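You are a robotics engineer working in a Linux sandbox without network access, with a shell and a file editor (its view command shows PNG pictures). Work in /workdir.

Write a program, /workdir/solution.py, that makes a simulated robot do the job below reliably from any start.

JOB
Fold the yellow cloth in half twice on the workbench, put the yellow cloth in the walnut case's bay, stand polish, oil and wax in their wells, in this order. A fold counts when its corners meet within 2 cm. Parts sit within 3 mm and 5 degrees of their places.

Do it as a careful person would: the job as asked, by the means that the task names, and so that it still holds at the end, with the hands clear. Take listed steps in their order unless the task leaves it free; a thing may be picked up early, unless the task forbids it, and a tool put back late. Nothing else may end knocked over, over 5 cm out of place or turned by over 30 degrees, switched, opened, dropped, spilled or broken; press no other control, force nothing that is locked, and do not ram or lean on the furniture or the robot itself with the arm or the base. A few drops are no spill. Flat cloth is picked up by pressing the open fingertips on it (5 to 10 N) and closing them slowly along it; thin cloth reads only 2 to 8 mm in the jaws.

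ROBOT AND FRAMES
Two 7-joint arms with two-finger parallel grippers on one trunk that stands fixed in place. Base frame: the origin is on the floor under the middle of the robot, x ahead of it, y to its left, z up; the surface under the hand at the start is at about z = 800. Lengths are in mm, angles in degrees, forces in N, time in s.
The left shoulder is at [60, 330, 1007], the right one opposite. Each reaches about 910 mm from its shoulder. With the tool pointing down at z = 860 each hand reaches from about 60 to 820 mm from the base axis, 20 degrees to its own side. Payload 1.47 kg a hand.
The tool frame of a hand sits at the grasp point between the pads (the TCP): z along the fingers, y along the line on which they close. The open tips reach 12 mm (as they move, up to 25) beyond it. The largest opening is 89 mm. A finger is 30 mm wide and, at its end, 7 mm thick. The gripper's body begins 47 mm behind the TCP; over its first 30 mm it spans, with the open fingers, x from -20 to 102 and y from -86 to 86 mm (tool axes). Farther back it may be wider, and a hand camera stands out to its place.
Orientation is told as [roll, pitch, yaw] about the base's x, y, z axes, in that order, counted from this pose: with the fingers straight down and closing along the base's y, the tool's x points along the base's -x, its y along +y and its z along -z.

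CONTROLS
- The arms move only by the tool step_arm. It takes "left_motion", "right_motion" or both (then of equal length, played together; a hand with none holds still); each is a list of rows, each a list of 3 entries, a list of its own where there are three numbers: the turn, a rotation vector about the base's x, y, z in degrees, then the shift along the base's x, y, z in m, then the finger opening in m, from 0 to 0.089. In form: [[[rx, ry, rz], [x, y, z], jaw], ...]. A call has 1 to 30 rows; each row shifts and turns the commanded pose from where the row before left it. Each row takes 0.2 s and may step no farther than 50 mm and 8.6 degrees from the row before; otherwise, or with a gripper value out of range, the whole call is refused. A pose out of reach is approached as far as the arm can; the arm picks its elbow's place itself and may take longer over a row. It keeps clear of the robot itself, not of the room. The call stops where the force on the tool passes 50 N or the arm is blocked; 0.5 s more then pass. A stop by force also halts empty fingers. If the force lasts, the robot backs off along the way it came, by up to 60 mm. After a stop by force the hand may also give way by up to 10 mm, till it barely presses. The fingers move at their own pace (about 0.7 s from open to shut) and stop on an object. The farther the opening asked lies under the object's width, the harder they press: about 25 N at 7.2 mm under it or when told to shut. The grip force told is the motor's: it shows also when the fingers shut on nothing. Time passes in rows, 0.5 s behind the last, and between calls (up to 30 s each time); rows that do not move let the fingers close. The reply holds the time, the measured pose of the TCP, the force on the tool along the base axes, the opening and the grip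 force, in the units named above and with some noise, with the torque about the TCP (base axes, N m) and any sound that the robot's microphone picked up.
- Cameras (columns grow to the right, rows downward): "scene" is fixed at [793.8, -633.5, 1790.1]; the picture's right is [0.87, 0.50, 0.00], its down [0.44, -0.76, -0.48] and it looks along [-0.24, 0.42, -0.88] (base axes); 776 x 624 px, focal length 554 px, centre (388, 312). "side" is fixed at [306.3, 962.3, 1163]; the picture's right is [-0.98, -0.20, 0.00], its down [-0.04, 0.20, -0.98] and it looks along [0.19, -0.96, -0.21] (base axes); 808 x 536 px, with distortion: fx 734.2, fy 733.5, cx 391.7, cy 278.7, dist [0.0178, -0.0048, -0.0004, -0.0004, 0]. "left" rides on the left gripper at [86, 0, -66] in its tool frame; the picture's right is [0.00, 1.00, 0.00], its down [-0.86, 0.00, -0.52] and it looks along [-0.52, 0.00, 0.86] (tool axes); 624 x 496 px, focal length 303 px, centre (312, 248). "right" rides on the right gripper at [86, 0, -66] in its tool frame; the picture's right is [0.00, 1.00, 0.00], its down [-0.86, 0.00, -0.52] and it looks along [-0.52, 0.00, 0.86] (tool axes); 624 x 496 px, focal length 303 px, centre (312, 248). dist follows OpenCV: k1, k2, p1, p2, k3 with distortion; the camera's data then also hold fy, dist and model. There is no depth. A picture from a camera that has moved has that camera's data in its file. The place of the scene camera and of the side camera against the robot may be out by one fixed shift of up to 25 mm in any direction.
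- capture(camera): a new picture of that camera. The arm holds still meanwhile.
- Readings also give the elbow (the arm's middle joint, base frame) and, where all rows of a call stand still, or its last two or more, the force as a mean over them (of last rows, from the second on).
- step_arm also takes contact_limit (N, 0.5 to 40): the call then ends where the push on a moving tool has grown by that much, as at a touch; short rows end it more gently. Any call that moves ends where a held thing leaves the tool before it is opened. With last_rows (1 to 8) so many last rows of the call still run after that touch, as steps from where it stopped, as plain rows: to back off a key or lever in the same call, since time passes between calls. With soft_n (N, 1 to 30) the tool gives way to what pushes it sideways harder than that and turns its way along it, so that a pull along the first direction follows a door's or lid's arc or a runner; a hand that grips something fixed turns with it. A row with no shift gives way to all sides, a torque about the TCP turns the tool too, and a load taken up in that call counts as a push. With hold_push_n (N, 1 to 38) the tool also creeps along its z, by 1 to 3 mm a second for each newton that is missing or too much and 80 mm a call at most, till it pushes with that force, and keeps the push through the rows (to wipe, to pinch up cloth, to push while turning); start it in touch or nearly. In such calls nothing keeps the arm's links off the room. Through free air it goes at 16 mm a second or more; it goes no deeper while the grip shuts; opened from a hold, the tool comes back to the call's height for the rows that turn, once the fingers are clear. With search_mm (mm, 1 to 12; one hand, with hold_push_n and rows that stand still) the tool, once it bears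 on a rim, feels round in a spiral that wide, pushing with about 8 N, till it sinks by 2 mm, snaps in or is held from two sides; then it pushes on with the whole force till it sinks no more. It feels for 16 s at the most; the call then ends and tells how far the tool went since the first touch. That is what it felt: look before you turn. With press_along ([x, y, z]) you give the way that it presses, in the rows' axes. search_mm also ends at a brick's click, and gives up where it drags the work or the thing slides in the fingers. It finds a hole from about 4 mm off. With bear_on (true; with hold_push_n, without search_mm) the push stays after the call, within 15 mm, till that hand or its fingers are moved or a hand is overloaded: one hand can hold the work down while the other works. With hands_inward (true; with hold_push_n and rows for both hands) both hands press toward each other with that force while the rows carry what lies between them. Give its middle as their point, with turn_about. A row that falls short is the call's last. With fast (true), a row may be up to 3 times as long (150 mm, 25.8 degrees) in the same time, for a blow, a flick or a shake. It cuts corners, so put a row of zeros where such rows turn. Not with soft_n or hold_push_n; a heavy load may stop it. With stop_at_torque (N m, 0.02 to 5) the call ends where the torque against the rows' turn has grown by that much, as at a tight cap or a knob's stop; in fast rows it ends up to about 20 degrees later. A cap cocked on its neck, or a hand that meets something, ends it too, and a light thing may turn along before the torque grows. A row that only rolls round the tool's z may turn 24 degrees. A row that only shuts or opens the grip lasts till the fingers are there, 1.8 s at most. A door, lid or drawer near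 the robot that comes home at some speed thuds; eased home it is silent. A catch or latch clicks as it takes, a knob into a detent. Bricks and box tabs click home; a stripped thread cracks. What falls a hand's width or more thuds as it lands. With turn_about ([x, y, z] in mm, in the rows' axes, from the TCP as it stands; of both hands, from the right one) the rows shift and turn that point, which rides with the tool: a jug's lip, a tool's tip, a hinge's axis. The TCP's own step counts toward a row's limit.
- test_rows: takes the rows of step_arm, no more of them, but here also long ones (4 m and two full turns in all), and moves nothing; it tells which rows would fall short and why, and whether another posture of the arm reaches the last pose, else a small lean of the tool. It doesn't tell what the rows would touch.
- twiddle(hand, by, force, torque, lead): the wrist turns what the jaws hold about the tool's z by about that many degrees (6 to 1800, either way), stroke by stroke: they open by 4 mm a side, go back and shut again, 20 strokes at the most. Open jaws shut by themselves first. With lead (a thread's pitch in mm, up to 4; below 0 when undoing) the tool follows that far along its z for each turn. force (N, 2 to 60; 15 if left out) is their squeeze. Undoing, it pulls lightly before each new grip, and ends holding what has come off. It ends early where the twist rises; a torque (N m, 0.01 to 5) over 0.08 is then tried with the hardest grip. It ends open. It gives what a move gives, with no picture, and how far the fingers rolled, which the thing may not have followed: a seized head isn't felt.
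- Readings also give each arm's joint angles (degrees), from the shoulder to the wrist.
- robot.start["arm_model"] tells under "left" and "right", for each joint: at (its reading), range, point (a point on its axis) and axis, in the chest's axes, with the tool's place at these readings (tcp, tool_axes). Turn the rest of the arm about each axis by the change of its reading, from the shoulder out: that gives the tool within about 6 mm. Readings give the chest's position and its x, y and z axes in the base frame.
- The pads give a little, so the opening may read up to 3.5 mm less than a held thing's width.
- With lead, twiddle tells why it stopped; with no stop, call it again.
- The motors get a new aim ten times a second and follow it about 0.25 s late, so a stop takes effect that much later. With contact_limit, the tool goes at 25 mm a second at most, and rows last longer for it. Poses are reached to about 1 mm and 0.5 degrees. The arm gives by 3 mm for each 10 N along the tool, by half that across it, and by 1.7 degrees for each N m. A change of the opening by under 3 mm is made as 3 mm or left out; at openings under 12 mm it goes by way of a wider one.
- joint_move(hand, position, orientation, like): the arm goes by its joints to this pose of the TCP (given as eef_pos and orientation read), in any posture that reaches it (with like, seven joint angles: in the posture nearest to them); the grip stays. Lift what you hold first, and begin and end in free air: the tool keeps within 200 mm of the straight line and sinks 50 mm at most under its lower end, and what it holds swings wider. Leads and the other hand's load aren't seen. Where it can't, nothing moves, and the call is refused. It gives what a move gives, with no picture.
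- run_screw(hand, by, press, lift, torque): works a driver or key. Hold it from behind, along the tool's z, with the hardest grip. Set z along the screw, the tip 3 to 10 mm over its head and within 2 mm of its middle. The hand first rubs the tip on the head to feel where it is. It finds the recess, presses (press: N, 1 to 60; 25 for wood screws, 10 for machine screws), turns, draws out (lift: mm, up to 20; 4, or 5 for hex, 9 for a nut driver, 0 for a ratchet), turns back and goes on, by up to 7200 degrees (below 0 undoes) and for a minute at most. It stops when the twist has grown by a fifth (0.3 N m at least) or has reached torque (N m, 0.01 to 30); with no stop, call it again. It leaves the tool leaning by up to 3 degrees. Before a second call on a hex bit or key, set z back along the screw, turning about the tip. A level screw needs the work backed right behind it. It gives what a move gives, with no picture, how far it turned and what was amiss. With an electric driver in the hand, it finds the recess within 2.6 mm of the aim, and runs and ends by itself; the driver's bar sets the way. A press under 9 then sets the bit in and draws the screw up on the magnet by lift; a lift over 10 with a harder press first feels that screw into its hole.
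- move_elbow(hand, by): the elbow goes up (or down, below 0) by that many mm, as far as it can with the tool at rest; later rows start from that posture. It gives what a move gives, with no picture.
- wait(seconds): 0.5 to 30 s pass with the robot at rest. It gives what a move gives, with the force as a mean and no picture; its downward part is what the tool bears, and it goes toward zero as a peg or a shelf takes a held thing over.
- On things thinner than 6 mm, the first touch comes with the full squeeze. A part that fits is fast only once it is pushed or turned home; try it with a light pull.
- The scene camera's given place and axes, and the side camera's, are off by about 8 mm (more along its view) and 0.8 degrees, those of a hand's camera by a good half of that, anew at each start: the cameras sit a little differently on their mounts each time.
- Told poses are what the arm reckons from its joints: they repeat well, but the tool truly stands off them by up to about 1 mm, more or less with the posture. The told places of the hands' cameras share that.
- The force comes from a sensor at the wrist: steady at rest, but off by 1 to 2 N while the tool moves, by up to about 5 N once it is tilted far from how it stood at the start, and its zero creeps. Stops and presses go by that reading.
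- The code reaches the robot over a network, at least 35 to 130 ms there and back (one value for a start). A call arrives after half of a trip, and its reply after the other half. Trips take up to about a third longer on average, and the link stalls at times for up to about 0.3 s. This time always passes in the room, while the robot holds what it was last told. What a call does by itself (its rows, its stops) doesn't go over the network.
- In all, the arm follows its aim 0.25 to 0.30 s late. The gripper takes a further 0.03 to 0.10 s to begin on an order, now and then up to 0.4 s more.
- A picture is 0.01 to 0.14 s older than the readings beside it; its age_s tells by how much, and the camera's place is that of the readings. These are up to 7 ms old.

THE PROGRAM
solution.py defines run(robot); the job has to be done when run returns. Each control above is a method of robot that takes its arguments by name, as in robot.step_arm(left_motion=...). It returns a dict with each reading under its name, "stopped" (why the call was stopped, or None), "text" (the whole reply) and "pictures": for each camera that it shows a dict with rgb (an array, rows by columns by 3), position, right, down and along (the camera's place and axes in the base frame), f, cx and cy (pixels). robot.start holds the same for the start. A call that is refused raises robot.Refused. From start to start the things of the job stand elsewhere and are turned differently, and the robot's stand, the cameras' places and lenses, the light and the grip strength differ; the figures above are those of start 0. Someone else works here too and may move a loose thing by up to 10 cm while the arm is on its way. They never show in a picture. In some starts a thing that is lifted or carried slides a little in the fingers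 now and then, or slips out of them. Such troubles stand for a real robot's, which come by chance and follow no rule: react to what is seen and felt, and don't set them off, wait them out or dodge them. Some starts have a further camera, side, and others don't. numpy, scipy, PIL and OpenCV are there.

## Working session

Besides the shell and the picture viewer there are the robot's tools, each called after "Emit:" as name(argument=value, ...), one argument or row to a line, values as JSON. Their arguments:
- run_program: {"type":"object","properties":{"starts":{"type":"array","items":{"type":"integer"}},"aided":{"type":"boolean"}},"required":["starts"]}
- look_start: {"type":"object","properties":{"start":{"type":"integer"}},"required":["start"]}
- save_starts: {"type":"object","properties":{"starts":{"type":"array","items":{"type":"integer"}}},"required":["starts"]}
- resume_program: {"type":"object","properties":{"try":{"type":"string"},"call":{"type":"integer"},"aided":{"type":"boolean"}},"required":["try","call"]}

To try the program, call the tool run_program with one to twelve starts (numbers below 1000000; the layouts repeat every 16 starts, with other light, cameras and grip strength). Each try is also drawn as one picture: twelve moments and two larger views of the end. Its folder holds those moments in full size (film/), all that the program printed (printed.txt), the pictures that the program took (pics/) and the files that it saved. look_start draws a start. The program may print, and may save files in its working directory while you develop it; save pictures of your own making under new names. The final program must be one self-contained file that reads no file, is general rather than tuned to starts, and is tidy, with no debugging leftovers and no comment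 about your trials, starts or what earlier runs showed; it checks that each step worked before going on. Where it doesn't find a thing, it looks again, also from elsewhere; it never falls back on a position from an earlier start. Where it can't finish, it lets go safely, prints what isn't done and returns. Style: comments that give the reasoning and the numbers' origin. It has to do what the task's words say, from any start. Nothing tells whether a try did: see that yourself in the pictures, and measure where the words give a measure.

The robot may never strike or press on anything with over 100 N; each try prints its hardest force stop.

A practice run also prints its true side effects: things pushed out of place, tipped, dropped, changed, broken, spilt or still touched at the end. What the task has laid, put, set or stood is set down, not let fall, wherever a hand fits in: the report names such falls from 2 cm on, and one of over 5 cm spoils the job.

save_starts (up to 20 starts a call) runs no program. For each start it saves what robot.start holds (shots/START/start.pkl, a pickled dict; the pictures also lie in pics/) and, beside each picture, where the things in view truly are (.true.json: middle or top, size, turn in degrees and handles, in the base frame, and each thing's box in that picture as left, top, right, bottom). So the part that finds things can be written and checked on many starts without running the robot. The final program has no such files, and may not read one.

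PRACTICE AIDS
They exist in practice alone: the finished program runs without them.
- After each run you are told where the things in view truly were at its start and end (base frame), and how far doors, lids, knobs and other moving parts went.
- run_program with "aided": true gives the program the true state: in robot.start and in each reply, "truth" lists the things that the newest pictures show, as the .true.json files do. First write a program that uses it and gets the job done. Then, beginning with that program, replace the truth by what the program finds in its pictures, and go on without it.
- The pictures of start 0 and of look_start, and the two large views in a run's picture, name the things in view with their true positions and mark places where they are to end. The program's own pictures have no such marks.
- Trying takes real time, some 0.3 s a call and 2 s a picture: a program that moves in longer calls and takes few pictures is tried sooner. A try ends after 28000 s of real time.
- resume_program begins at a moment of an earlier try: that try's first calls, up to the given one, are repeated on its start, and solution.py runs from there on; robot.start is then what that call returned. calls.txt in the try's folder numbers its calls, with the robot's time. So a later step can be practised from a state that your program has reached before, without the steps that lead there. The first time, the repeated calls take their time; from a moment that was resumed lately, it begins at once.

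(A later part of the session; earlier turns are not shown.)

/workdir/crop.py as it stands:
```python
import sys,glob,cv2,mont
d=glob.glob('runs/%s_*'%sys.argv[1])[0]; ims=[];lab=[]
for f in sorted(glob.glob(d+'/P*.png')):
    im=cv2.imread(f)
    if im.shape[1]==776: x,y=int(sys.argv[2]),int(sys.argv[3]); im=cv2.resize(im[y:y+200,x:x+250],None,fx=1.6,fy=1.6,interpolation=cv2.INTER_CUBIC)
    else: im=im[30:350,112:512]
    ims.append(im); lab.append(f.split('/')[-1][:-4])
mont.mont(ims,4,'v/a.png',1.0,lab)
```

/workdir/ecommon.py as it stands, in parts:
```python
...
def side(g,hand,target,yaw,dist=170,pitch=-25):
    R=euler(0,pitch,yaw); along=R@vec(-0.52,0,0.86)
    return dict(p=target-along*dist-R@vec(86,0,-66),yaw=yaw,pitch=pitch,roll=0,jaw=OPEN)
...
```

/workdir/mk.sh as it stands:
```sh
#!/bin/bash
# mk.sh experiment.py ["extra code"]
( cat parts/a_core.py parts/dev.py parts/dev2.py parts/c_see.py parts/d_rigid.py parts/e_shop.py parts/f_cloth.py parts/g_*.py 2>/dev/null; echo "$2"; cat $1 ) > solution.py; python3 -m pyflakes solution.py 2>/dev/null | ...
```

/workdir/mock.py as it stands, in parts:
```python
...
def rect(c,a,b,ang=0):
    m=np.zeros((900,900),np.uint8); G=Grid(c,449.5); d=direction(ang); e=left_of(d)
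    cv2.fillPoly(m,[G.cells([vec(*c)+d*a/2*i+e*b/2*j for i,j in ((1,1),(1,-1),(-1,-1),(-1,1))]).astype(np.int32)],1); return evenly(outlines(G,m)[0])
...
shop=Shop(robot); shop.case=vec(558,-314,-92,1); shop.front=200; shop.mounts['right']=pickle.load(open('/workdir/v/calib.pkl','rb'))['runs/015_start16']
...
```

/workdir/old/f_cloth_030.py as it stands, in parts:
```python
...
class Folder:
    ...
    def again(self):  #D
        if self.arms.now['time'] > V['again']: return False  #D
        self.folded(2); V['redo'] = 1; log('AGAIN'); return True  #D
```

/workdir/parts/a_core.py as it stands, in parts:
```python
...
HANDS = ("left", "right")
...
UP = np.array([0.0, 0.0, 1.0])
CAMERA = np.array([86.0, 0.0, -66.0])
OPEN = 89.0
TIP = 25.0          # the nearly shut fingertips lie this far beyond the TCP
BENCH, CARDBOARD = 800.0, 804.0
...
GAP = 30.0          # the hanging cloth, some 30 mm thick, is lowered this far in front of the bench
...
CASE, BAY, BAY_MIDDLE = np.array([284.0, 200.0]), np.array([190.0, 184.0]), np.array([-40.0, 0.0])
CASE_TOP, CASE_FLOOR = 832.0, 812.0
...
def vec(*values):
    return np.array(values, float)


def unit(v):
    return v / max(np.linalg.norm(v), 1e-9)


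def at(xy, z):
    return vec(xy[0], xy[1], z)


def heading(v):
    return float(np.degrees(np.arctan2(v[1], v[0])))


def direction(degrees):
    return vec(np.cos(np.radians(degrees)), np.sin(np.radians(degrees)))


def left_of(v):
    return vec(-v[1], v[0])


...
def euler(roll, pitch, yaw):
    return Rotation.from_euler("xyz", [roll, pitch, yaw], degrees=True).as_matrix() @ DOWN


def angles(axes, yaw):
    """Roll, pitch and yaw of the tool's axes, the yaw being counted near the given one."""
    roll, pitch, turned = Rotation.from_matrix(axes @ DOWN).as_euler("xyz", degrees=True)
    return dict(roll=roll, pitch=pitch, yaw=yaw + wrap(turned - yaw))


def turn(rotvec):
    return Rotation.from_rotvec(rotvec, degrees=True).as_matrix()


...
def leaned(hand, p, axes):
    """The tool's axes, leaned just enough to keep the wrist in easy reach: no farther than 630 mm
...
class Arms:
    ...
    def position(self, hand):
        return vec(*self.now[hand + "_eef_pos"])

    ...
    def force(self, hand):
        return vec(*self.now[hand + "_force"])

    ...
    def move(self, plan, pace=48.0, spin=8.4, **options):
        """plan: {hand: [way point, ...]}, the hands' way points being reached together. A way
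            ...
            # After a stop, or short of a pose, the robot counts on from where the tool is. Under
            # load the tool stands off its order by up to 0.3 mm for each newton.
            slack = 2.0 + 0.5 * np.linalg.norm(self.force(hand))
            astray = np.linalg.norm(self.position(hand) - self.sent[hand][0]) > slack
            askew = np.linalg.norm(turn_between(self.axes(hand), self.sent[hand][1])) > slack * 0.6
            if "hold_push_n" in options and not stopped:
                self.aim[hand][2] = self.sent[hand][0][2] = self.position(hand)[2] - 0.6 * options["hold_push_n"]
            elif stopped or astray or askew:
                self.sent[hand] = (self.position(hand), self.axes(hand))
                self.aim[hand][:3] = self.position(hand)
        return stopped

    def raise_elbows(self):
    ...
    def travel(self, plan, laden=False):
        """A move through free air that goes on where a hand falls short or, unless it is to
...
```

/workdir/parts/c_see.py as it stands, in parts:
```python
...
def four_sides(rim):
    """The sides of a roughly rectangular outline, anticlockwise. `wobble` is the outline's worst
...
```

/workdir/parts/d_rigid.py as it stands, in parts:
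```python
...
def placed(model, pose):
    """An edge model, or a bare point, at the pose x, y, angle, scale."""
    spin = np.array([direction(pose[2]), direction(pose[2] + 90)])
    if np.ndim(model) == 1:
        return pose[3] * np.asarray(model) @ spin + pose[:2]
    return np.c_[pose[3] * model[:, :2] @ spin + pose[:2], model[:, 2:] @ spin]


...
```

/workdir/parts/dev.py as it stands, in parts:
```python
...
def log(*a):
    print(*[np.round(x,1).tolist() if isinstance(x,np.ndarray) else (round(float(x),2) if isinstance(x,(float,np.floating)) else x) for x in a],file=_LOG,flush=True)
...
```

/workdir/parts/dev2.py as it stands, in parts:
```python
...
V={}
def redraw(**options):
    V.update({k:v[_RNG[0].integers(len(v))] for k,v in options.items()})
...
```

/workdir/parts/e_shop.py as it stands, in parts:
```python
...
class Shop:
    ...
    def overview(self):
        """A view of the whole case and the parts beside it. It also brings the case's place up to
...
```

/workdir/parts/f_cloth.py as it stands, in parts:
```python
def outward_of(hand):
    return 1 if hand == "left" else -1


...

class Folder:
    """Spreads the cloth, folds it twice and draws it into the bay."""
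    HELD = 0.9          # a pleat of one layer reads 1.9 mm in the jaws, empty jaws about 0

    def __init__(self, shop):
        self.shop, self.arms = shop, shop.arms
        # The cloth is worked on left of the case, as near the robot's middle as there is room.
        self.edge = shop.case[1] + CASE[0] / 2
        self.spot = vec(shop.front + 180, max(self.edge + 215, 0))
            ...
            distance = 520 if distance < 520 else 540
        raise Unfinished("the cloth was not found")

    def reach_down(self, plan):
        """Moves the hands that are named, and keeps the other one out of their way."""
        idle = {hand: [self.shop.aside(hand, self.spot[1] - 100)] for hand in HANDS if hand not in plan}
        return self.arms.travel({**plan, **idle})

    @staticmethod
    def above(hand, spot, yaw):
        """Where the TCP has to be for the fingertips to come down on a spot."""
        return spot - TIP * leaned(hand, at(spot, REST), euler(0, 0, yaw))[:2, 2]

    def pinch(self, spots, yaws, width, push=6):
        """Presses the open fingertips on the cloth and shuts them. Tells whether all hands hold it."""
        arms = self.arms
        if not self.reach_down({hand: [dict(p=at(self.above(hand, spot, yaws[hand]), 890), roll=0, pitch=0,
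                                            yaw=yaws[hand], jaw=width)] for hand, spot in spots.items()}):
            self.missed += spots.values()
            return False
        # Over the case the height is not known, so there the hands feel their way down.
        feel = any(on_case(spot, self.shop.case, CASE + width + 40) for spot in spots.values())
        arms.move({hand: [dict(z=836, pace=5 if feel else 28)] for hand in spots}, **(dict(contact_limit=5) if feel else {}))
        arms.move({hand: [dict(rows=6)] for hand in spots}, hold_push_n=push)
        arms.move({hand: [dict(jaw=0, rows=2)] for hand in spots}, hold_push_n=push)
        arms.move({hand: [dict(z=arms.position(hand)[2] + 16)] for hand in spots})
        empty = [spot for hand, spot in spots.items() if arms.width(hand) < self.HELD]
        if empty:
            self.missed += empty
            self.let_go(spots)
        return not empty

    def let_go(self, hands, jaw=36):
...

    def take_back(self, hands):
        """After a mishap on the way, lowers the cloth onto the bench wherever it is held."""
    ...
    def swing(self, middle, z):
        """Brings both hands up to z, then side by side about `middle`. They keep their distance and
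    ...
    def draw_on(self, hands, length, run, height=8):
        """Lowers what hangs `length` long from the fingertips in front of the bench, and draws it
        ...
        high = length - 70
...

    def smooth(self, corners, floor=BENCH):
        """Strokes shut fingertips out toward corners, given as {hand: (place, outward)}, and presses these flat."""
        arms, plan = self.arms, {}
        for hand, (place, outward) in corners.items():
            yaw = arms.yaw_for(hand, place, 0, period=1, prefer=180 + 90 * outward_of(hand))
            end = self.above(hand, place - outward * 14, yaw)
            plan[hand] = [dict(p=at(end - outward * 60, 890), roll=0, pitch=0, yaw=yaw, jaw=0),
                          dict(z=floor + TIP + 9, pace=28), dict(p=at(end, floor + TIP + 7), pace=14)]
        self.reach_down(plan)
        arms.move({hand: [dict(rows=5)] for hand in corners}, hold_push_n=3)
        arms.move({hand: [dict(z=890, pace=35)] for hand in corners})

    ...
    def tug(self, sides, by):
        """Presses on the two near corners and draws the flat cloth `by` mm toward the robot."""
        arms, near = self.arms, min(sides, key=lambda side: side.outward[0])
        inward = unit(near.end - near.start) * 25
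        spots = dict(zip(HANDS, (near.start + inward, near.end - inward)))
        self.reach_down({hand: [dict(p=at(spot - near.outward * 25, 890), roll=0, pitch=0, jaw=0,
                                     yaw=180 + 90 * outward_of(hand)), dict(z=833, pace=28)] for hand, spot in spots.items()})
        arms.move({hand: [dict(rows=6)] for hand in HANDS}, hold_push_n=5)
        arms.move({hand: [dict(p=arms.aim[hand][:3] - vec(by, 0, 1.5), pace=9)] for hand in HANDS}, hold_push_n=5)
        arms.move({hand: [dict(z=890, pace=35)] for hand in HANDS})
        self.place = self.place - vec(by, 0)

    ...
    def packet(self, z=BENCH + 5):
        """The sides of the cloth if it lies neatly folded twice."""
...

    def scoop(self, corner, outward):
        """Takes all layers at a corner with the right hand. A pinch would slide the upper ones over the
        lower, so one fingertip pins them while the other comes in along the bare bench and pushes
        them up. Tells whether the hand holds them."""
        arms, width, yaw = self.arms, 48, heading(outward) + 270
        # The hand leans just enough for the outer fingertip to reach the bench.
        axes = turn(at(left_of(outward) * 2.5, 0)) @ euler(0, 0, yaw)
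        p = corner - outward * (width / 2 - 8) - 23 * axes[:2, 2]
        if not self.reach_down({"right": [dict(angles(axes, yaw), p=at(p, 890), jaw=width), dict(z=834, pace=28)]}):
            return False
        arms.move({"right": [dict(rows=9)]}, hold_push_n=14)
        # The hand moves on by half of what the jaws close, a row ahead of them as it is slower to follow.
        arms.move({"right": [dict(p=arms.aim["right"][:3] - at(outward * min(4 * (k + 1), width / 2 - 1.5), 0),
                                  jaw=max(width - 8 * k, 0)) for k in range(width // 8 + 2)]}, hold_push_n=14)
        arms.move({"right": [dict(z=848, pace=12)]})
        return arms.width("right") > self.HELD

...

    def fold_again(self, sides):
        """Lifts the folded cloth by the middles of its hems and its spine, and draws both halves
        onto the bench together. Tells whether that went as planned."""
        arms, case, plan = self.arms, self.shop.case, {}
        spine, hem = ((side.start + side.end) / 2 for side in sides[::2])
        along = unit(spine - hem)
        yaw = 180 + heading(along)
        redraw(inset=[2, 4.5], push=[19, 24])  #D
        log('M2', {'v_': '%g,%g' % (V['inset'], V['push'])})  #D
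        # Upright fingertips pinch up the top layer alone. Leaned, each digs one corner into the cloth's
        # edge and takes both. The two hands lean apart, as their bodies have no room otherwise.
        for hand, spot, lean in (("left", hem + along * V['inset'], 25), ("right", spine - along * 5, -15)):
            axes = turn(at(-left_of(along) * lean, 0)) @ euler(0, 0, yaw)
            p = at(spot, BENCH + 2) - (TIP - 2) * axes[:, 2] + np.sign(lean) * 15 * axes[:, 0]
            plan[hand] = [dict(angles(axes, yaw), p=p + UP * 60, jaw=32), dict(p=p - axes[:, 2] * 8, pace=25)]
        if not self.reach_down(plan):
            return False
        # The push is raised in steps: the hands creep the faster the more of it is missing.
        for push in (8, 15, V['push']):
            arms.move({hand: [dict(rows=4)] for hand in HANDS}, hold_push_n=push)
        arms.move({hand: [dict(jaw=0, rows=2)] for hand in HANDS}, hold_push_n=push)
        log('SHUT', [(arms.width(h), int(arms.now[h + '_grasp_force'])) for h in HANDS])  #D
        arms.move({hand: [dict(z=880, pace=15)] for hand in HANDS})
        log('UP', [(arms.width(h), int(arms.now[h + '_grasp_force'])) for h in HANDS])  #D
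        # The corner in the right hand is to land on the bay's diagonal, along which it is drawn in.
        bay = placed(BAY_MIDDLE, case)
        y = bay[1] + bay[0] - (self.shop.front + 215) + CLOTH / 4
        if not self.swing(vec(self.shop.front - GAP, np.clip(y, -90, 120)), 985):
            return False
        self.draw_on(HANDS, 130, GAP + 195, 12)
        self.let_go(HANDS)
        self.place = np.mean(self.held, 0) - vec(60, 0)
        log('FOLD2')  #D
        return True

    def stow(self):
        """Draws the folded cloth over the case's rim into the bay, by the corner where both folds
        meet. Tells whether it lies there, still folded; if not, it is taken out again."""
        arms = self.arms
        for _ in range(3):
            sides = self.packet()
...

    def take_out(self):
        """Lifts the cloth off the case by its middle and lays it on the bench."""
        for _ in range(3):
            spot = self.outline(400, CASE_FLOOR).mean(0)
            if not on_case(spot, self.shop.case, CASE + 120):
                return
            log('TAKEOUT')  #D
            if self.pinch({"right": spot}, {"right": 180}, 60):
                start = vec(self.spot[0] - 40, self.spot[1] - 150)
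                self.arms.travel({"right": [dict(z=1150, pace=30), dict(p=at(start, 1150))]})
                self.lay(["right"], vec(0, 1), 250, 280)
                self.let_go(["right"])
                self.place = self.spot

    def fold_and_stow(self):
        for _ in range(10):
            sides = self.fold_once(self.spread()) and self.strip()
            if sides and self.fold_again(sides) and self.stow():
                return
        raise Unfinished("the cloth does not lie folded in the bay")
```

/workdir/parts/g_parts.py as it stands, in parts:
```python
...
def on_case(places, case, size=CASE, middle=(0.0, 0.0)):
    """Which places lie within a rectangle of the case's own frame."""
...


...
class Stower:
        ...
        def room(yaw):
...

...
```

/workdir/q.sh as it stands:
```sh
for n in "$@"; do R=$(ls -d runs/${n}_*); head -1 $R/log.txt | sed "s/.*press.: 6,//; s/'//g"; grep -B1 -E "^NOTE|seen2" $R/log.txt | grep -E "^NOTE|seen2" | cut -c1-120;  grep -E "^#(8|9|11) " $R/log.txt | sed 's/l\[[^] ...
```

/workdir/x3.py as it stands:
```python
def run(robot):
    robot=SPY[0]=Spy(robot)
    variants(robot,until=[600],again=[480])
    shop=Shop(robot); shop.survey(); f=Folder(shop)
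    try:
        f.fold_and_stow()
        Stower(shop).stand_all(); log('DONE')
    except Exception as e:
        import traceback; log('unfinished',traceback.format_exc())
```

Emit:
resume_program(
  try="050_start194",
  call=70,
  aided=true,
)

```text
start 194: the program ran to its end; ended at 228 s after 30 calls; force stops 0; side effects: none; picture: runs/058_start194/film.png
truly, at the start (base frame, mm): yellow cloth middle [652.0, 329.0, 820.0], its own corners [[688.0, 338.0, 801.0], [626.0, 420.0, 801.0], [705.0, 352.0, 801.0], [667.0, 214.0, 805.0]], 21% lying open; workbench top [510.0, 20.0, 802.0], turned -90.0 degrees; walnut case's bay top [622.0, -185.0, 812.0], turned -91.0 degrees; walnut case middle [621.0, -225.0, 818.0], turned -91.0 degrees; guitar polish bottle middle [691.0, -420.0, 854.0], turned -87.0 degrees; fretboard oil bottle middle [616.0, -419.0, 846.0], turned -84.0 degrees; fret wax tin middle [541.0, -418.0, 822.0], turned -91.0 degrees; drill chuck middle [700.0, -750.0, 1132.0], turned to -0.2 degrees (shut 0.0, open 360.0); plywood board middle [678.0, -751.0, 977.0], turned -91.0 degrees; drill quill middle [700.0, -750.0, 1240.0], slid to 48.6 (shut 0.0, open 60.0); grip mat middle [685.0, -765.0, 972.0], its own corners [[552.0, -560.0, 972.0], [552.0, -961.0, 972.0], [760.0, -974.0, 972.0], [850.0, -560.0, 972.0]], 100% lying open; drill press table middle [695.0, -757.0, 954.0], slid to 0.0 (shut 0.0, open 40.0)
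truly, at the end (base frame, mm): yellow cloth middle [629.0, -180.0, 815.0], its own corners [[561.0, -111.0, 816.0], [565.0, -110.0, 815.0], [565.0, -102.0, 813.0], [571.0, -105.0, 812.0]], 25% lying open; workbench top [510.0, 20.0, 802.0], turned -90.0 degrees; walnut case's bay top [622.0, -185.0, 812.0], turned -91.0 degrees; walnut case middle [621.0, -225.0, 818.0], turned -91.0 degrees; guitar polish bottle middle [691.0, -420.0, 854.0], turned -87.0 degrees; fretboard oil bottle middle [616.0, -419.0, 846.0], turned -84.0 degrees; fret wax tin middle [541.0, -418.0, 822.0], turned -91.0 degrees; cardboard sheet middle [683.0, -145.0, 802.0], turned -90.0 degrees; steel threaded insert middle [768.0, -277.0, 810.0], turned -71.0 degrees; brass threaded insert middle [800.0, -192.0, 810.0], turned -71.0 degrees; pencil middle [821.0, -57.0, 808.0], turned -83.0 degrees; long hex key middle [767.0, -412.0, 814.0], turned -13.0 degrees; black neck bolt middle [799.0, 113.0, 840.0], turned -99.0 degrees; maple offcut middle [925.0, -185.0, 809.0], turned -97.0 degrees; mahogany trial block middle [799.0, 113.0, 818.0], turned -99.0 degrees
truly, parts that move: drill chuck turns from 0 (shut) to 360 (open) degrees: -0.2 at the start, -0.2 to -0.2 on the way, -0.2 at the end; drill quill slides from 0 (shut) to 60 (open) mm: 48.6 at the start, 48.6 to 48.6 on the way, 48.6 at the end; drill press table slides from 0 (shut) to 40 (open) mm: 0 at the start, 0 to 0 on the way, 0 at the end; vise jaw slides from 0 (shut) to 90 (open) mm: 80 at the start, 80 to 80 on the way, 80 at the end; vise handle turns from 0 (shut) to 8100 (open) degrees: 7200 at the start, 7200 to 7200 on the way, 7200 at the end
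```

```bash
cd /workdir && ./q.sh 058 | cut -c1-170; python3 crop.py 058 300 130; grep -E "^#(18|19|20|21) " runs/058*/log.txt | cut -c1-170
```

```text
 lc: 25, lo: 15, ri: 8, jw: 46, h: 1.2, inset: 3, th: 0, run: 225, jl: 0, sp: 12, L: 118, G: 42, l0: 2.8, dl: 0.9}
seen2 [142, 147, 149, 147] [1, 1, 0, 0] [0, 4, 3, 2] -1
NOTE packet G30 [[-4, 7, 3], [-1, 5, 2], [-2, 8, 1], [8, -21, 1]]
NOTE scooped G30 [[-1, 7, 3], [-2, 6, 2], [-2, 9, 1], [5, -21, 1]]
NOTE hang2 G22 [[-10, 0, 52], [2, 0, 51], [2, 10, 48], [7, -10, 40]]
NOTE goal G9 [[1, -2, 16], [2, -2, 15], [1, 6, 14], [-3, -2, 12]]
seen2 [143, 137, 152, 142] [1, 2, 0, 3] [4, 1, 6, 1] 0
NOTE bay G12 [[-4, -4, 16], [0, -3, 15], [0, 5, 13], [6, 2, 12]]
#8 t=180.2(38s)  F[-0.7, 0.2, 8.6] w3.6 g5|  F[1.4, 0.8, 7.9] w4.4 g5| 
#9 t=181.7(9s)  F[-0.3, 0.2, 0.2] w3.2 g4|  F[0.7, 0.1, 0.6] w4.0 g5| 
#11 t=190.2(29s)  F[-0.1, -0.1, 0.2] w3.2 g4|  F[-0.4, -0.2, -1.5] w4.0 g5| 
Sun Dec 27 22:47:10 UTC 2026
#18 t=210.9(52s) l[421.9, -37.7, 826.2] [-8, 0, -92] F[1.6, -0.9, 12.2] w3.6 g28| r[421.0, -154.2, 826.2] [7, 0, 88] F[2.6, 0.1, 11.9] w6.4 g14| 
#19 t=212.1(10s) l[416.9, -35.3, 848.5] [-8, 0, -92] F[-0.1, -0.4, 0.2] w3.2 g28| r[416.0, -155.7, 850.1] [8, 0, 88] F[0.1, 0.4, 0.0] w6.0 g12| 
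#20 cap left [[316, -20, 803], [315, -21, 802], [315, -18, 801], [322, -48, 801]] 0.2 855.0
#21 t=215.6(26s) l[486.6, -121.4, 978.6] [0, 0, -91] F[-0.4, -1.4, 0.4] w3.2 g28| r[485.8, -243.4, 978.2] [0, 0, 89] F[0.1, 1.5, -0.2] w6.0 g12| 
```

View /workdir/v/a.png

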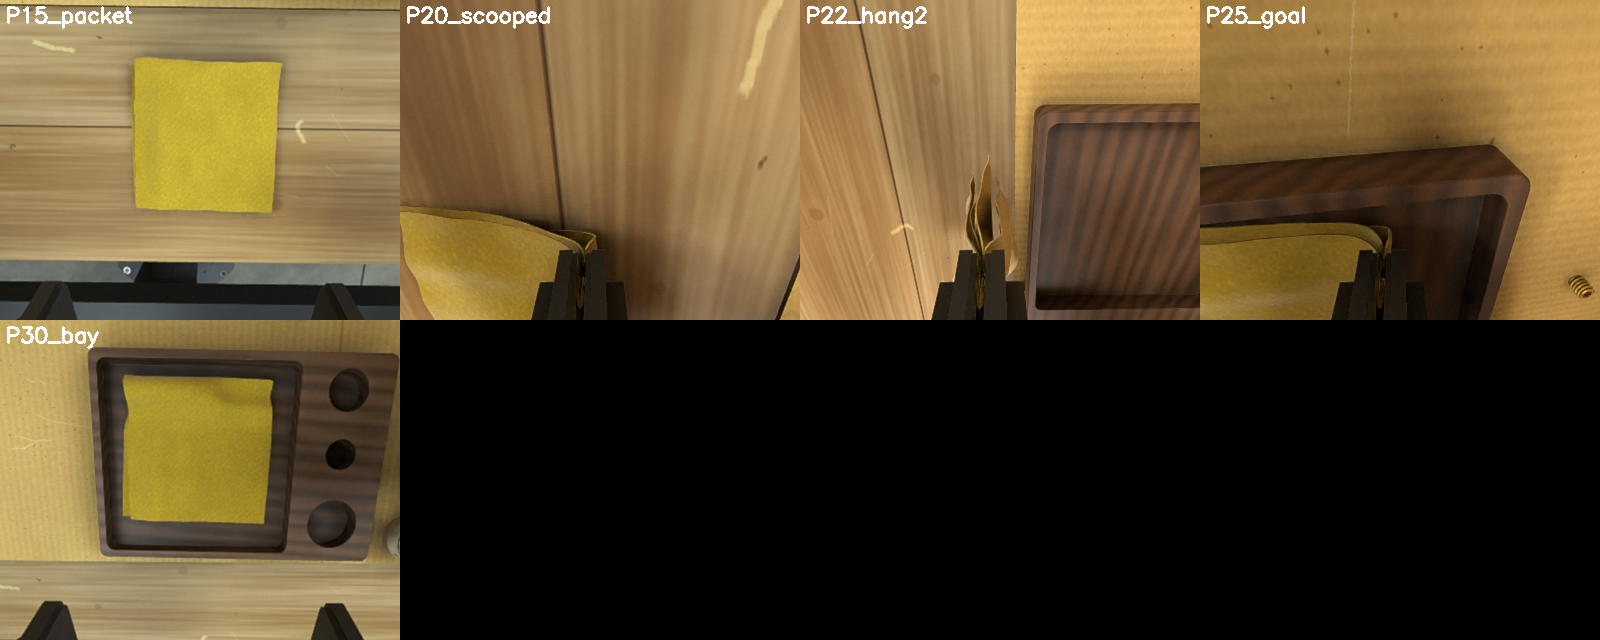

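```bash
cd /workdir && grep -n "^M1" runs/050_start189/log.txt; awk 'NR>0' runs/050_start189/log.txt | grep -A7 "^M1" | sed -n '10,34p' | cut -c1-190; cat an9.py
```

```text
116:M1
207:M1
240:M1
290:M1
323:M1
M1
#155 t=377.6(7s) l[442.5, 266.6, 891.9] [0, 0, -89] F[-0.2, 0.8, 0.9] w40.0 g0| r[447.7, 10.7, 891.5] [0, 0, 91] F[0.6, 0.1, 0.3] w40.0 g0| 
#156 t=379.5(3s) l[442.9, 265.6, 837.8] [0, 0, -89] F[0.0, 0.6, 0.7] w40.0 g0| r[447.6, 10.5, 837.7] [0, 0, 91] F[0.5, 0.0, 0.1] w40.0 g0| 
#157 t=381.4(8s) l[442.1, 265.9, 829.1] [0, 0, -89] F[-0.1, 0.3, 0.7] w40.0 g0| r[448.3, 11.2, 824.9] [0, 0, 91] F[0.1, -0.6, 5.9] w40.4 g2| 
#158 t=387.9(42s) l[443.6, 265.8, 826.4] [0, 0, -89] F[0.0, 1.5, 6.2] w0.8 g1| r[448.6, 11.6, 825.7] [0, 0, 91] F[-0.8, -0.2, 5.6] w2.3 g9| 
#159 t=388.8(7s) l[441.4, 265.6, 843.2] [0, 0, -89] F[-0.2, 0.1, 0.6] w0.4 g0| r[447.7, 10.9, 841.1] [0, 0, 91] F[0.1, 0.1, -0.1] w2.3 g9| 
#160 t=390.5(9s) l[442.1, 265.7, 918.3] [0, 0, -89] F[0.2, 1.0, 0.6] w35.6 g0| r[447.4, 10.4, 916.1] [0, 0, 91] F[0.5, 0.1, -0.6] w36.0 g0| 
#161 t=393.5(6s) l[328.8, 469.8, 1081.1] [0, 0, -89] F[0.0, 0.5, 1.1] w35.6 g0| r[383.1, 139.2, 1194.7] [0, 17, 180] F[0.8, 0.0, -0.1] w88.4 g0| 
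--
M1
#179 t=427.1(5s) l[441.3, 261.0, 891.7] [0, 0, -90] F[0.1, 0.4, 1.0] w39.6 g0| r[441.9, 6.0, 889.3] [0, 0, 90] F[0.4, -0.2, 0.4] w40.0 g0| 
#180 t=428.2(2s) l[441.4, 261.0, 838.3] [0, 0, -90] F[-0.2, 0.3, 1.1] w40.0 g0| r[442.4, 6.8, 835.5] [0, 0, 90] F[0.3, 0.0, 0.3] w40.0 g0| 
#181 t=430.1(6s) l[440.9, 261.1, 829.2] [0, 0, -90] F[0.2, 0.6, 1.0] w39.6 g0| r[442.9, 7.1, 824.8] [0, 0, 90] F[-1.0, -0.7, 7.1] w40.4 g1| 
#182 t=436.4(28s) l[441.9, 260.9, 826.2] [0, 0, -90] F[0.0, -0.2, 5.0] w0.0 g22| r[443.0, 7.4, 825.8] [0, 0, 90] F[-0.5, 0.6, 6.1] w2.3 g8| 
#183 t=437.2(4s) l[441.1, 261.0, 843.0] [0, 0, -90] F[0.1, 0.2, 0.5] w0.0 g23| r[441.6, 6.1, 841.2] [0, 0, 90] F[-0.1, 0.3, 0.1] w2.3 g7| 
#184 t=438.9(5s) l[441.2, 261.3, 917.8] [0, 0, -90] F[-0.4, 0.5, 1.0] w36.0 g0| r[441.5, 6.1, 915.6] [0, 0, 90] F[0.0, 0.2, -0.5] w36.0 g0| 
#185 t=442.0(6s) l[330.4, 463.8, 1081.5] [0, 0, -90] F[0.3, 0.6, 0.6] w36.0 g0| r[380.5, 132.8, 1195.4] [0, 17, 180] F[0.4, 0.2, 0.3] w88.4 g0| 
--
M1
#216 t=509.9(5s) l[431.5, 266.6, 890.1] [0, 0, -87] F[0.0, -0.2, 1.2] w40.0 g0| r[443.1, 12.3, 890.7] [0, 0, 92] F[0.5, 0.1, 0.4] w39.6 g0| 
#217 t=511.0(2s) l[431.8, 266.8, 836.2] [0, 0, -87] F[0.3, -0.1, 1.3] w40.0 g0| r[443.1, 12.4, 837.1] [0, 0, 93] F[0.4, -0.3, 0.2] w39.6 g0| 
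#218 t=512.9(7s) l[431.2, 266.7, 829.2] [0, 0, -87] F[0.0, 0.2, 0.6] w40.0 g0| r[443.5, 13.0, 825.0] [0, 0, 93] F[-0.6, -1.3, 7.2] w39.6 g0| 
#219 t=519.4(28s) l[432.2, 266.6, 826.6] [0, 0, -87] F[0.0, -0.6, 5.0] w1.2 g1| r[443.8, 13.2, 825.5] [0, 0, 93] F[-1.5, -0.8, 6.9] w2.3 g7| 
#220 t=520.9(7s) l[431.5, 266.9, 843.7] [0, 0, -87] F[0.1, 0.1, 1.0] w0.0 g23| r[442.1, 12.3, 841.6] [0, 0, 93] F[0.5, 0.0, 0.4] w2.3 g7| 
#221 t=522.5(6s) l[431.3, 266.9, 918.8] [0, 0, -87] F[0.0, 0.1, 0.9] w36.0 g0| r[441.9, 11.6, 916.4] [0, 0, 93] F[0.4, -0.3, 0.6] w36.4 g0| 
import sys,glob,re,ast,numpy as np
# per fold: truth before M1, after M1, after M2, after stow
def corners(l):
    m=re.search(r'cap \w+ (\[\[.*?\]\]) ([\d.]+) ([\d.]+)',l); return (np.array(ast.literal_eval(m.group(1)),float),float(m.group(3))) if m else None
for d in sorted(glob.glob(f'runs/{sys.argv[1]}_start*')):
    L=open(d+'/log.txt').read().split('\n'); out=[]; t=0; tag=None; C=None
    for l in L:
        m=re.match(r'#\d+ t=([\d.]+)',l)
        if m:
            t=float(m.group(1))
            if 'force' in l and 'passed' in l: out.append('!F')
            continue
        c=corners(l)
        if c: C,top=c; continue
        if l=='M1': out.append('\n   t%d'%t)
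        elif l.startswith('seen1'):
            D=np.linalg.norm(C[:,None]-C,axis=2); o=np.argsort(C[:,1]); a,b=C[o[0]]-C[o[1]],C[o[3]]-C[o[2]]
            out.append('S1 '+re.sub(r'[, ]+',' ',l[6:])+' g(%d,%d)(%d,%d)'%(a[0],a[1],b[0],b[1]))
        elif l.startswith('M2'): out.append('\n      M2 '+l.split("'")[3])
        elif l.startswith(('SHUT','UP')): out.append(l.split(' ')[0][0]+re.sub(r'[, ]+',' ',l[l.index('['):]).replace('[','').replace(']','').replace(') (','|').replace('(','').replace(')',''))
        elif l.startswith('seen2'):
            D=np.linalg.norm(C[:,None]-C,axis=2); out.append('S2 '+re.sub(r'[, ]+',' ',l[6:])+' G%d top%d'%(D.max(),top-800))
        elif l in('REJECT','TAKEBACK','TAKEOUT','DONE'): out.append(l[:5])
        elif l in('CARRY','STOWED'): out.append(('\n        ' if l=='CARRY' else '')+l)
    print(d[-3:],' '.join(out))
```

```bash
cd /workdir && cp parts/f_cloth.py old/f_cloth_058.py && python3 - <<'E'
s=open('parts/f_cloth.py').read()
a=s.index("    def scoop(self"); b=s.index("    def take_out(self")
new='''    def fold_again(self, sides):
        """Lifts the folded cloth by the middles of its hems and its spine, and draws both halves
        onto the bench together. Tells whether that went as planned."""
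        arms, plan, poses = self.arms, {}, {}
        spine, hem = ((side.start + side.end) / 2 for side in sides[::2])
        along = unit(spine - hem)
        yaw = 180 + heading(along)
        redraw(inset=[3, 5], jw=[46, 50])  #D
        log('M2', {'v_': '%g,%g' % (V['inset'], V['jw'])})  #D
        # Upright fingertips pinch up the top layer alone. Leaned, they stand on their corners, and
        # the two hands' bodies have room. The opening spans a whole crease on either side.
        for hand, spot, lean in (("left", hem - along * 11, 25), ("right", spine - along * 8, -15)):
            axes = turn(at(-left_of(along) * lean, 0)) @ euler(0, 0, yaw)
            p = poses[hand] = at(spot, BENCH) - (TIP - 2) * axes[:, 2] + np.sign(lean) * FINGER / 2 * axes[:, 0]
            plan[hand] = [dict(angles(axes, yaw), p=p + UP * 60, jaw=V['jw']), dict(p=p - axes[:, 2] * 8, pace=25)]
        if not self.reach_down(plan):
            return False
        # The right hand pins the spine. The left one feels the bare bench in front of the hems, and
        # slides in at their height, so that it meets both of them.
        self.press(HANDS, 5)
        level = arms.position("left")[2] + 1.2
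        arms.move({"left": [dict(z=level + 4, rows=2)]})
        arms.recount("left")
        arms.move({"left": [dict(p=at(poses["left"], level), rows=2),
                            dict(p=at(poses["left"][:2] + along * (11 + V['inset']), level), pace=4)]})
        self.press(HANDS, 8)
        arms.move({hand: [dict(jaw=0, rows=2)] for hand in HANDS}, hold_push_n=8)
        arms.move({hand: [dict(z=880, pace=15)] for hand in HANDS})
        log('UP', [(arms.width(h), int(arms.now[h + '_grasp_force'])) for h in HANDS])  #D
        if not self.swing(vec(self.shop.front - GAP, 0), 985):
            return False
        self.draw_on(HANDS, 130, GAP + 185, 12)
        self.let_go(HANDS)
        self.place = np.mean(self.held, 0) - vec(60, 0)
        log('FOLD2')  #D
        return True

    def scoop(self, sides):
        """Takes all four layers at both ends of the second fold, and lifts the cloth. A pinch would
        slide the upper layers over the lower, so in each hand one fingertip pins them while the
        other comes in along the bare bench and pushes them up. Tells whether both hands hold them."""
        arms, fold, width = self.arms, sides[0], 56
        outward, across = fold.outward, left_of(fold.outward)
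        yaws = {hand: heading(outward) + 180 + 90 * outward_of(hand) for hand in HANDS}

        def pose(hand, inward, lean):
            axes = turn(at(across * lean, 0)) @ euler(0, 0, yaws[hand])
            spot = (fold.start + fold.end) / 2 + across * ABREAST * outward_of(hand) - outward * (width / 2 - 8 + inward)
            return spot - (TIP - 2) * axes[:2, 2], angles(axes, yaws[hand])

        # Four layers are 2.6 mm thick: at this lean both fingertips bear, and it grows as they near.
        starts = {hand: pose(hand, 0, 2.8) for hand in HANDS}
        if not self.reach_down({hand: [dict(turned, p=at(p, 890), jaw=width), dict(z=834, pace=28)]
                                for hand, (p, turned) in starts.items()}):
            return False
        self.press(HANDS, 12)
        # The hands move on by half of what the jaws close, a row ahead as they are slower to follow.
        plan = {hand: [] for hand in HANDS}
        for hand, k in itertools.product(HANDS, range(width // 8 + 2)):
            p, turned = pose(hand, min(4 * (k + 1), width / 2 - 1.5), min(2.8 + 0.9 * k, 8))
            plan[hand].append(dict(turned, p=at(p, arms.aim[hand][2]), jaw=max(width - 8 * k, 0)))
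        arms.move(plan, hold_push_n=12)
        arms.move({hand: [dict(z=850, pace=12)] for hand in HANDS})
        log('SCOOP', [(arms.width(h), int(arms.now[h + '_grasp_force'])) for h in HANDS])  #D
        if min(map(arms.width, HANDS)) < self.HELD:
            self.let_go(HANDS)
            return False
        arms.move({hand: [dict(p=arms.aim[hand][:3] + at(-outward * 40, 108), roll=0, pitch=0, pace=25)] for hand in HANDS})
        return True

    def draw_along(self, end, forward, floor, way):
        """Takes the scooped cloth through (distance before `end`, height over `floor`) pairs and
        lets go at `end`. The fingers that pinned it stay where they are, so the fold drops forward."""
        def points(hand, way):
            line = end + left_of(forward) * ABREAST * outward_of(hand)
            yaw = heading(forward) + 180 + 90 * outward_of(hand)
            return [dict(fingertips(hand, line - forward * s, floor + h, yaw, jaw), pace=pace) for s, h, jaw, pace in way]

        arrived = self.arms.travel({hand: points(hand, [(s, h, 0, pace) for s, h, pace in way + [(0, 6, 6)]])
                                    for hand in HANDS}, laden=True)
        log('DRAWN', arrived, [(self.arms.width(h), int(self.arms.now[h + '_grasp_force'])) for h in HANDS])  #D
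        self.place = end - forward * 40
        if not arrived and max(self.arms.position(hand)[2] for hand in HANDS) > floor + TIP + 30:
            self.take_back(HANDS)
            self.let_go(HANDS)
            return False
        self.arms.move({hand: points(hand, [(-16, 8, 36, 4), (0, 70, 36, 25)]) for hand in HANDS})
        return True

    def neaten(self, sides):
        """Draws the folded cloth over the bench's edge once more, held by all its layers. This
        pulls out what the lower ones, which no picture shows, have kept of the second fold's pleat."""
        log('NEATEN')  #D
        return self.scoop(sides) and self.draw_along(
            vec(self.shop.front + 155, 0), vec(1, 0), BENCH, [(155 + GAP, 150, 35), (155 + GAP, 50, 28), (105, 22, 28), (0, 14, 28)])

    def stow(self):
        """Draws the folded cloth over the case's near wall into the bay. Tells whether it lies
        there, still folded; if not, it is taken out again."""
        self.shop.overview()
        sides = self.packet()
        log('CARRY')  #D
        if not (sides and self.scoop(sides)):
            return False
        # 113 mm of the cloth hang from the fingertips; the wall combs them back. The goal is a little
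        # to the near left of the bay's middle, as far layouts are at the left hand's limit.
        case = self.shop.case
        if self.draw_along(placed(BAY_MIDDLE + vec(-10, 32), case), direction(case[2] + 90), CASE_FLOOR,
                           [(167, 141, 35), (157, 106, 20), (92, 81, 20), (32, 40, 20), (0, 20, 12)]):
            self.shop.overview()
            log('STOWED')  #D
            sides = self.packet(CASE_FLOOR + 6)
            if sides and on_case(np.array([side.start for side in sides]), self.shop.case, BAY + 6, BAY_MIDDLE).all():
                if self.arms.now['time'] > V['again']: return True  #D
            self.take_out()
        return False

'''
s=s[:a]+new+s[b:]
s=s.replace('''            if sides and self.fold_again(sides) and self.stow():
                return''','''            sides = sides and self.fold_again(sides) and self.packet()
            if sides and self.neaten(sides) and self.stow():
                return''')
a=s.index("    @staticmethod\n    def above("); b=s.index("    def pinch(")
s=s[:a]+'''    def press(self, hands, push):
        """Lowers the fingertips until every hand bears down."""
        for rows in (6, 4, 4):
            self.arms.move({hand: [dict(rows=rows)] for hand in hands}, hold_push_n=push)
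            if min(self.arms.force(hand)[2] for hand in hands) > 0.45 * push:
                break

'''+s[b:]
s=s.replace('''        if not self.reach_down({hand: [dict(p=at(self.above(hand, spot, yaws[hand]), 890), roll=0, pitch=0,
                                            yaw=yaws[hand], jaw=width)] for hand, spot in spots.items()}):''','''        if not self.reach_down({hand: [dict(fingertips(hand, spot, BENCH, yaws[hand], width), z=890)]
                                for hand, spot in spots.items()}):''')
s=s.replace("        arms.move({hand: [dict(rows=6)] for hand in spots}, hold_push_n=push)\n","        self.press(spots, push)\n")
s=s.replace("end = self.above(hand, place - outward * 14, yaw)",'end = fingertips(hand, place - outward * 14, floor, yaw)["p"][:2]')
s=s.replace("        arms.move({hand: [dict(rows=6)] for hand in HANDS}, hold_push_n=5)\n","        self.press(HANDS, 5)\n")
s=s.replace('''class Folder:''','''def fingertips(hand, spot, z, yaw, jaw=0):
    """The way point that has the fingertips over `spot` and their lowest corner at z, however the
    hand has to lean to reach there."""
    p = at(spot, z + TIP)
    for _ in range(3):
        axes = leaned(hand, p, euler(0, 0, yaw))
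        p = at(spot, z + np.abs(axes[2, :2]) @ (FINGER / 2, jaw / 2 + 7)) - TIP * axes[:, 2]
    return dict(p=p, roll=0, pitch=0, yaw=yaw, jaw=jaw)


class Folder:''')
open('parts/f_cloth.py','w').write(s)
s=open('parts/a_core.py').read()
s=s.replace("OPEN = 89.0\n","OPEN, FINGER = 89.0, 30.0\nABREAST = 61.0      # back to back, the hands work this far on either side of their middle\n")
s=s.replace('''                self.sent[hand] = (self.position(hand), self.axes(hand))
                self.aim[hand][:3] = self.position(hand)
        return stopped
''','''                self.recount(hand)
        return stopped

    def recount(self, hand):
        self.sent[hand] = (self.position(hand), self.axes(hand))
        self.aim[hand][:3] = self.position(hand)
''')
open('parts/a_core.py','w').write(s)
E
cat m1.py; cat > m2.py <<'E'
f=Folder(shop)
def S(c,a,b):
    s=four_sides(rect(c,a,b)); k=max(range(4),key=lambda k:s[k].outward[0]); return s[k:]+s[:k]
for case,front in (((659,-363,-92,1),304),((560,-315,-92,1),200),((616,-75,-88,1),252)):
    shop.case=vec(*case); shop.front=front
    print(f.fold_again(S((front+130,20),144,289)), f.neaten(S((front+130,0),144,144)))
    f.packet=lambda z=0:S((front+130,0),144,144); shop.overview=lambda:0; f.take_out=lambda:0; V['again']=0
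    print(f.stow())
f.pinch({'left':vec(700,400)},{'left':200},40); f.smooth({'left':(vec(600,300),vec(1,0))})
E
./mk.sh x3.py; python3 mock.py m2.py; cut -c1-150 /tmp/mock/log.txt | sed -n '2,34p'
```

```text
V.update(W=48,out=8,trials=1,again=0); _RNG[0]=np.random.default_rng()
f=Folder(shop); rim=rect(f.spot,289,289,5)
for i in range(8):
    sc,sp,out=f.best_tips(rim,tips(rim),3); f.shake_out(sp,out,False); f.held=[]
    f.shake_out(*f.best_hem(four_sides(rim),3),True); f.held=[]
f.hang(tips(rim)[0]); f.smooth_all(corners_of(four_sides(rim)))
f.tug(four_sides(rim),30); print(f.fold_once(four_sides(rim))); f.take_back(HANDS)
f.outline=lambda *a: rect((380,0),147,289,2); print(f.fold_again(f.strip())); f.outline=lambda *a: rect((380,0),167,289,2); print(f.strip())
shop.overview=lambda: None
f.outline=lambda *a: rect((380,70),147,147,2) if len(a)<2 or a[1]<810 else rect((556,-274),147,147,2); print(f.stow())
f.take_out()
for d in (120,170,200,230,700,800):
    p=SHOULDER['left']*vec(1,1,0)+vec(d,0,825); ax=leaned('left',p,DOWN); print(d,ax[:,2].round(2),stretch('left',p,ax).round())
True True
False
True True
False
True True
False
M2 {'v_': '5,50'}
#1 t=5.5(0s) l[352.0, 20.0, 834.4] [0, 25, 180] F[0.0, 0.0, 0.0] w50.0 g0| r[492.0, 20.0, 833.8] [0, -15, 180] F[0.0, 0.0, 0.0] w50.0 g0|  
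#2 t=7.2(0s) l[352.0, 20.0, 834.4] [0, 25, 180] F[0.0, 0.0, 0.0] w50.0 g0| r[492.0, 20.0, 833.8] [0, -15, 180] F[0.0, 0.0, 0.0] w50.0 g0|  
#3 t=8.5(0s) l[352.0, 20.0, 834.4] [0, 25, 180] F[0.0, 0.0, 0.0] w50.0 g0| r[492.0, 20.0, 833.8] [0, -15, 180] F[0.0, 0.0, 0.0] w50.0 g0|  
#4 t=9.8(0s) l[352.0, 20.0, 834.4] [0, 25, 180] F[0.0, 0.0, 0.0] w50.0 g0| r[492.0, 20.0, 833.8] [0, -15, 180] F[0.0, 0.0, 0.0] w50.0 g0|  
#5 t=10.7(0s) l[352.0, 20.0, 842.6] [0, 25, 180] F[0.0, 0.0, 0.0] w50.0 g0|  
#6 t=12.4(0s) l[371.4, 20.0, 835.6] [0, 25, 180] F[0.0, 0.0, 0.0] w50.0 g0|  
#7 t=14.1(0s) l[371.4, 20.0, 835.6] [0, 25, 180] F[0.0, 0.0, 0.0] w50.0 g0| r[492.0, 20.0, 833.8] [0, -15, 180] F[0.0, 0.0, 0.0] w50.0 g0|  
#8 t=15.4(0s) l[371.4, 20.0, 835.6] [0, 25, 180] F[0.0, 0.0, 0.0] w50.0 g0| r[492.0, 20.0, 833.8] [0, -15, 180] F[0.0, 0.0, 0.0] w50.0 g0|  
#9 t=16.7(0s) l[371.4, 20.0, 835.6] [0, 25, 180] F[0.0, 0.0, 0.0] w50.0 g0| r[492.0, 20.0, 833.8] [0, -15, 180] F[0.0, 0.0, 0.0] w50.0 g0|  
#10 t=17.6(0s) l[371.4, 20.0, 835.6] [0, 25, 180] F[0.0, 0.0, 0.0] w4.0 g0| r[492.0, 20.0, 833.8] [0, -15, 180] F[0.0, 0.0, 0.0] w4.0 g0|  
#11 t=18.9(0s) l[371.4, 20.0, 884.8] [0, 25, 180] F[0.0, 0.0, 0.0] w4.0 g0| r[492.0, 20.0, 884.8] [0, -15, 180] F[0.0, 0.0, 0.0] w4.0 g0|  
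UP [(4.0, 0), (4.0, 0)]
#12 t=22.8(0s) l[274.0, 60.3, 985.0] [0, 25, 90] F[0.0, 0.0, 0.0] w4.0 g0| r[274.0, -60.3, 985.0] [0, -15, 90] F[0.0, 0.0, 0.0] w4.0 g0|  
#13 t=26.3(0s) l[489.0, 60.3, 837.0] [0, 25, 90] F[0.0, 0.0, 0.0] w4.0 g0| r[489.0, -60.3, 837.0] [0, -15, 90] F[0.0, 0.0, 0.0] w4.0 g0|  
#14 t=27.4(0s) l[489.0, 60.3, 912.0] [0, 25, 90] F[0.0, 0.0, 0.0] w36.0 g0| r[489.0, -60.3, 912.0] [0, -15, 90] F[0.0, 0.0, 0.0] w36.0 g0|  
FOLD2
NEATEN
#15 t=32.7(0s) l[487.6, 61.5, 834.0] [-3, 0, -90] F[0.0, 0.0, 0.0] w56.0 g0| r[487.7, -60.5, 834.0] [3, 0, 90] F[0.0, 0.0, 0.0] w56.0 g0|  
#16 t=34.4(0s) l[487.6, 61.5, 834.0] [-3, 0, -90] F[0.0, 0.0, 0.0] w56.0 g0| r[487.7, -60.5, 834.0] [3, 0, 90] F[0.0, 0.0, 0.0] w56.0 g0|  
#17 t=35.7(0s) l[487.6, 61.5, 834.0] [-3, 0, -90] F[0.0, 0.0, 0.0] w56.0 g0| r[487.7, -60.5, 834.0] [3, 0, 90] F[0.0, 0.0, 0.0] w56.0 g0|  
#18 t=37.0(0s) l[487.6, 61.5, 834.0] [-3, 0, -90] F[0.0, 0.0, 0.0] w56.0 g0| r[487.7, -60.5, 834.0] [3, 0, 90] F[0.0, 0.0, 0.0] w56.0 g0|  
#19 t=39.3(0s) l[463.2, 61.5, 834.0] [-8, 0, -90] F[0.0, 0.0, 0.0] w4.0 g0| r[463.2, -60.5, 834.0] [8, 0, 90] F[0.0, 0.0, 0.0] w4.0 g0|  
#20 t=40.2(0s) l[463.2, 61.5, 857.2] [-8, 0, -90] F[0.0, 0.0, 0.0] w4.0 g0| r[463.2, -60.5, 857.2] [8, 0, 90] F[0.0, 0.0, 0.0] w4.0 g0|  
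SCOOP [(4.0, 0), (4.0, 0)]
#21 t=41.7(0s) l[423.2, 61.5, 965.2] [0, 0, -90] F[0.0, 0.0, 0.0] w4.0 g0| r[423.2, -60.5, 965.2] [0, 0, 90] F[0.0, 0.0, 0.0] w4.0 g0|  
#22 t=46.0(0s) l[459.0, 61.0, 831.0] [0, 0, -90] F[0.0, 0.0, 0.0] w4.0 g0| r[459.0, -61.0, 831.0] [0, 0, 90] F[0.0, 0.0, 0.0] w4.0 g0|  
DRAWN True [(4.0, 0), (4.0, 0)]
#23 t=48.1(0s) l[459.0, 61.0, 895.0] [0, 0, -90] F[0.0, 0.0, 0.0] w36.0 g0| r[459.0, -61.0, 895.0] [0, 0, 90] F[0.0, 0.0, 0.0] w36.0 g0|  
CARRY
#24 t=49.2(0s) l[487.6, 61.5, 834.0] [-3, 0, -90] F[0.0, 0.0, 0.0] w56.0 g0| r[487.7, -60.5, 834.0] [3, 0, 90] F[0.0, 0.0, 0.0] w56.0 g0|  
#25 t=50.9(0s) l[487.6, 61.5, 834.0] [-3, 0, -90] F[0.0, 0.0, 0.0] w56.0 g0| r[487.7, -60.5, 834.0] [3, 0, 90] F[0.0, 0.0, 0.0] w56.0 g0|  
#26 t=52.2(0s) l[487.6, 61.5, 834.0] [-3, 0, -90] F[0.0, 0.0, 0.0] w56.0 g0| r[487.7, -60.5, 834.0] [3, 0, 90] F[0.0, 0.0, 0.0] w56.0 g0|  
```

```bash
cd /workdir && grep -B1 -A1 "^DRAWN" /tmp/mock/log.txt | grep "^#" | cut -c1-150 | sed 's/F\[[^]]*\]//g' | sed -n '3,4p;7,8p;11,12p'; sed -i 's/until=\[600\],again=\[480\]/until=[520],again=[400]/' x3.py; python3 - <<'E'
s=open('/workdir/an9.py').read()
s=s.replace("('SHUT','UP')","('SHUT','UP','SCOOP')").replace("elif l in('CARRY','STOWED'): out.append(('\\n        ' if l=='CARRY' else '')+l)","elif l in('NEATEN','CARRY','STOWED'): out.append(('\\n        ' if l!='STOWED' else '')+l)")
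s=s.replace("        elif l.startswith('seen2'):","        elif l.startswith('DRAWN'): out.append('D'+l[6])\n        elif l.startswith('seen2'):")
open('/workdir/an9.py','w').write(s)
E
./mk.sh x3.py
```

```text
#31 t=64.1(0s) l[683.0, -242.3, 846.9] [32, -25, -99]  w4.0 g0| r[690.6, -375.1, 843.0] [0, 0, 88]  w4.0 g0|  
#32 t=66.2(0s) l[682.9, -242.2, 919.7] [33, -25, -100]  w36.0 g0| r[690.6, -375.1, 907.0] [0, 0, 88]  w36.0 g0|  
#63 t=130.3(0s) l[592.2, -201.5, 845.6] [9, -8, -93]  w4.0 g0| r[591.6, -327.1, 843.0] [0, 0, 88]  w4.0 g0|  
#64 t=132.4(0s) l[591.5, -200.8, 913.2] [10, -10, -93]  w36.0 g0| r[591.6, -327.1, 907.0] [0, 0, 88]  w36.0 g0|  
#95 t=193.9(0s) l[644.1, 37.0, 843.0] [0, 0, -88]  w4.0 g0| r[648.4, -84.9, 843.0] [0, 0, 92]  w4.0 g0|  
#96 t=196.0(0s) l[644.1, 37.0, 907.0] [0, 0, -88]  w36.0 g0| r[648.4, -84.9, 907.0] [0, 0, 92]  w36.0 g0|  
```

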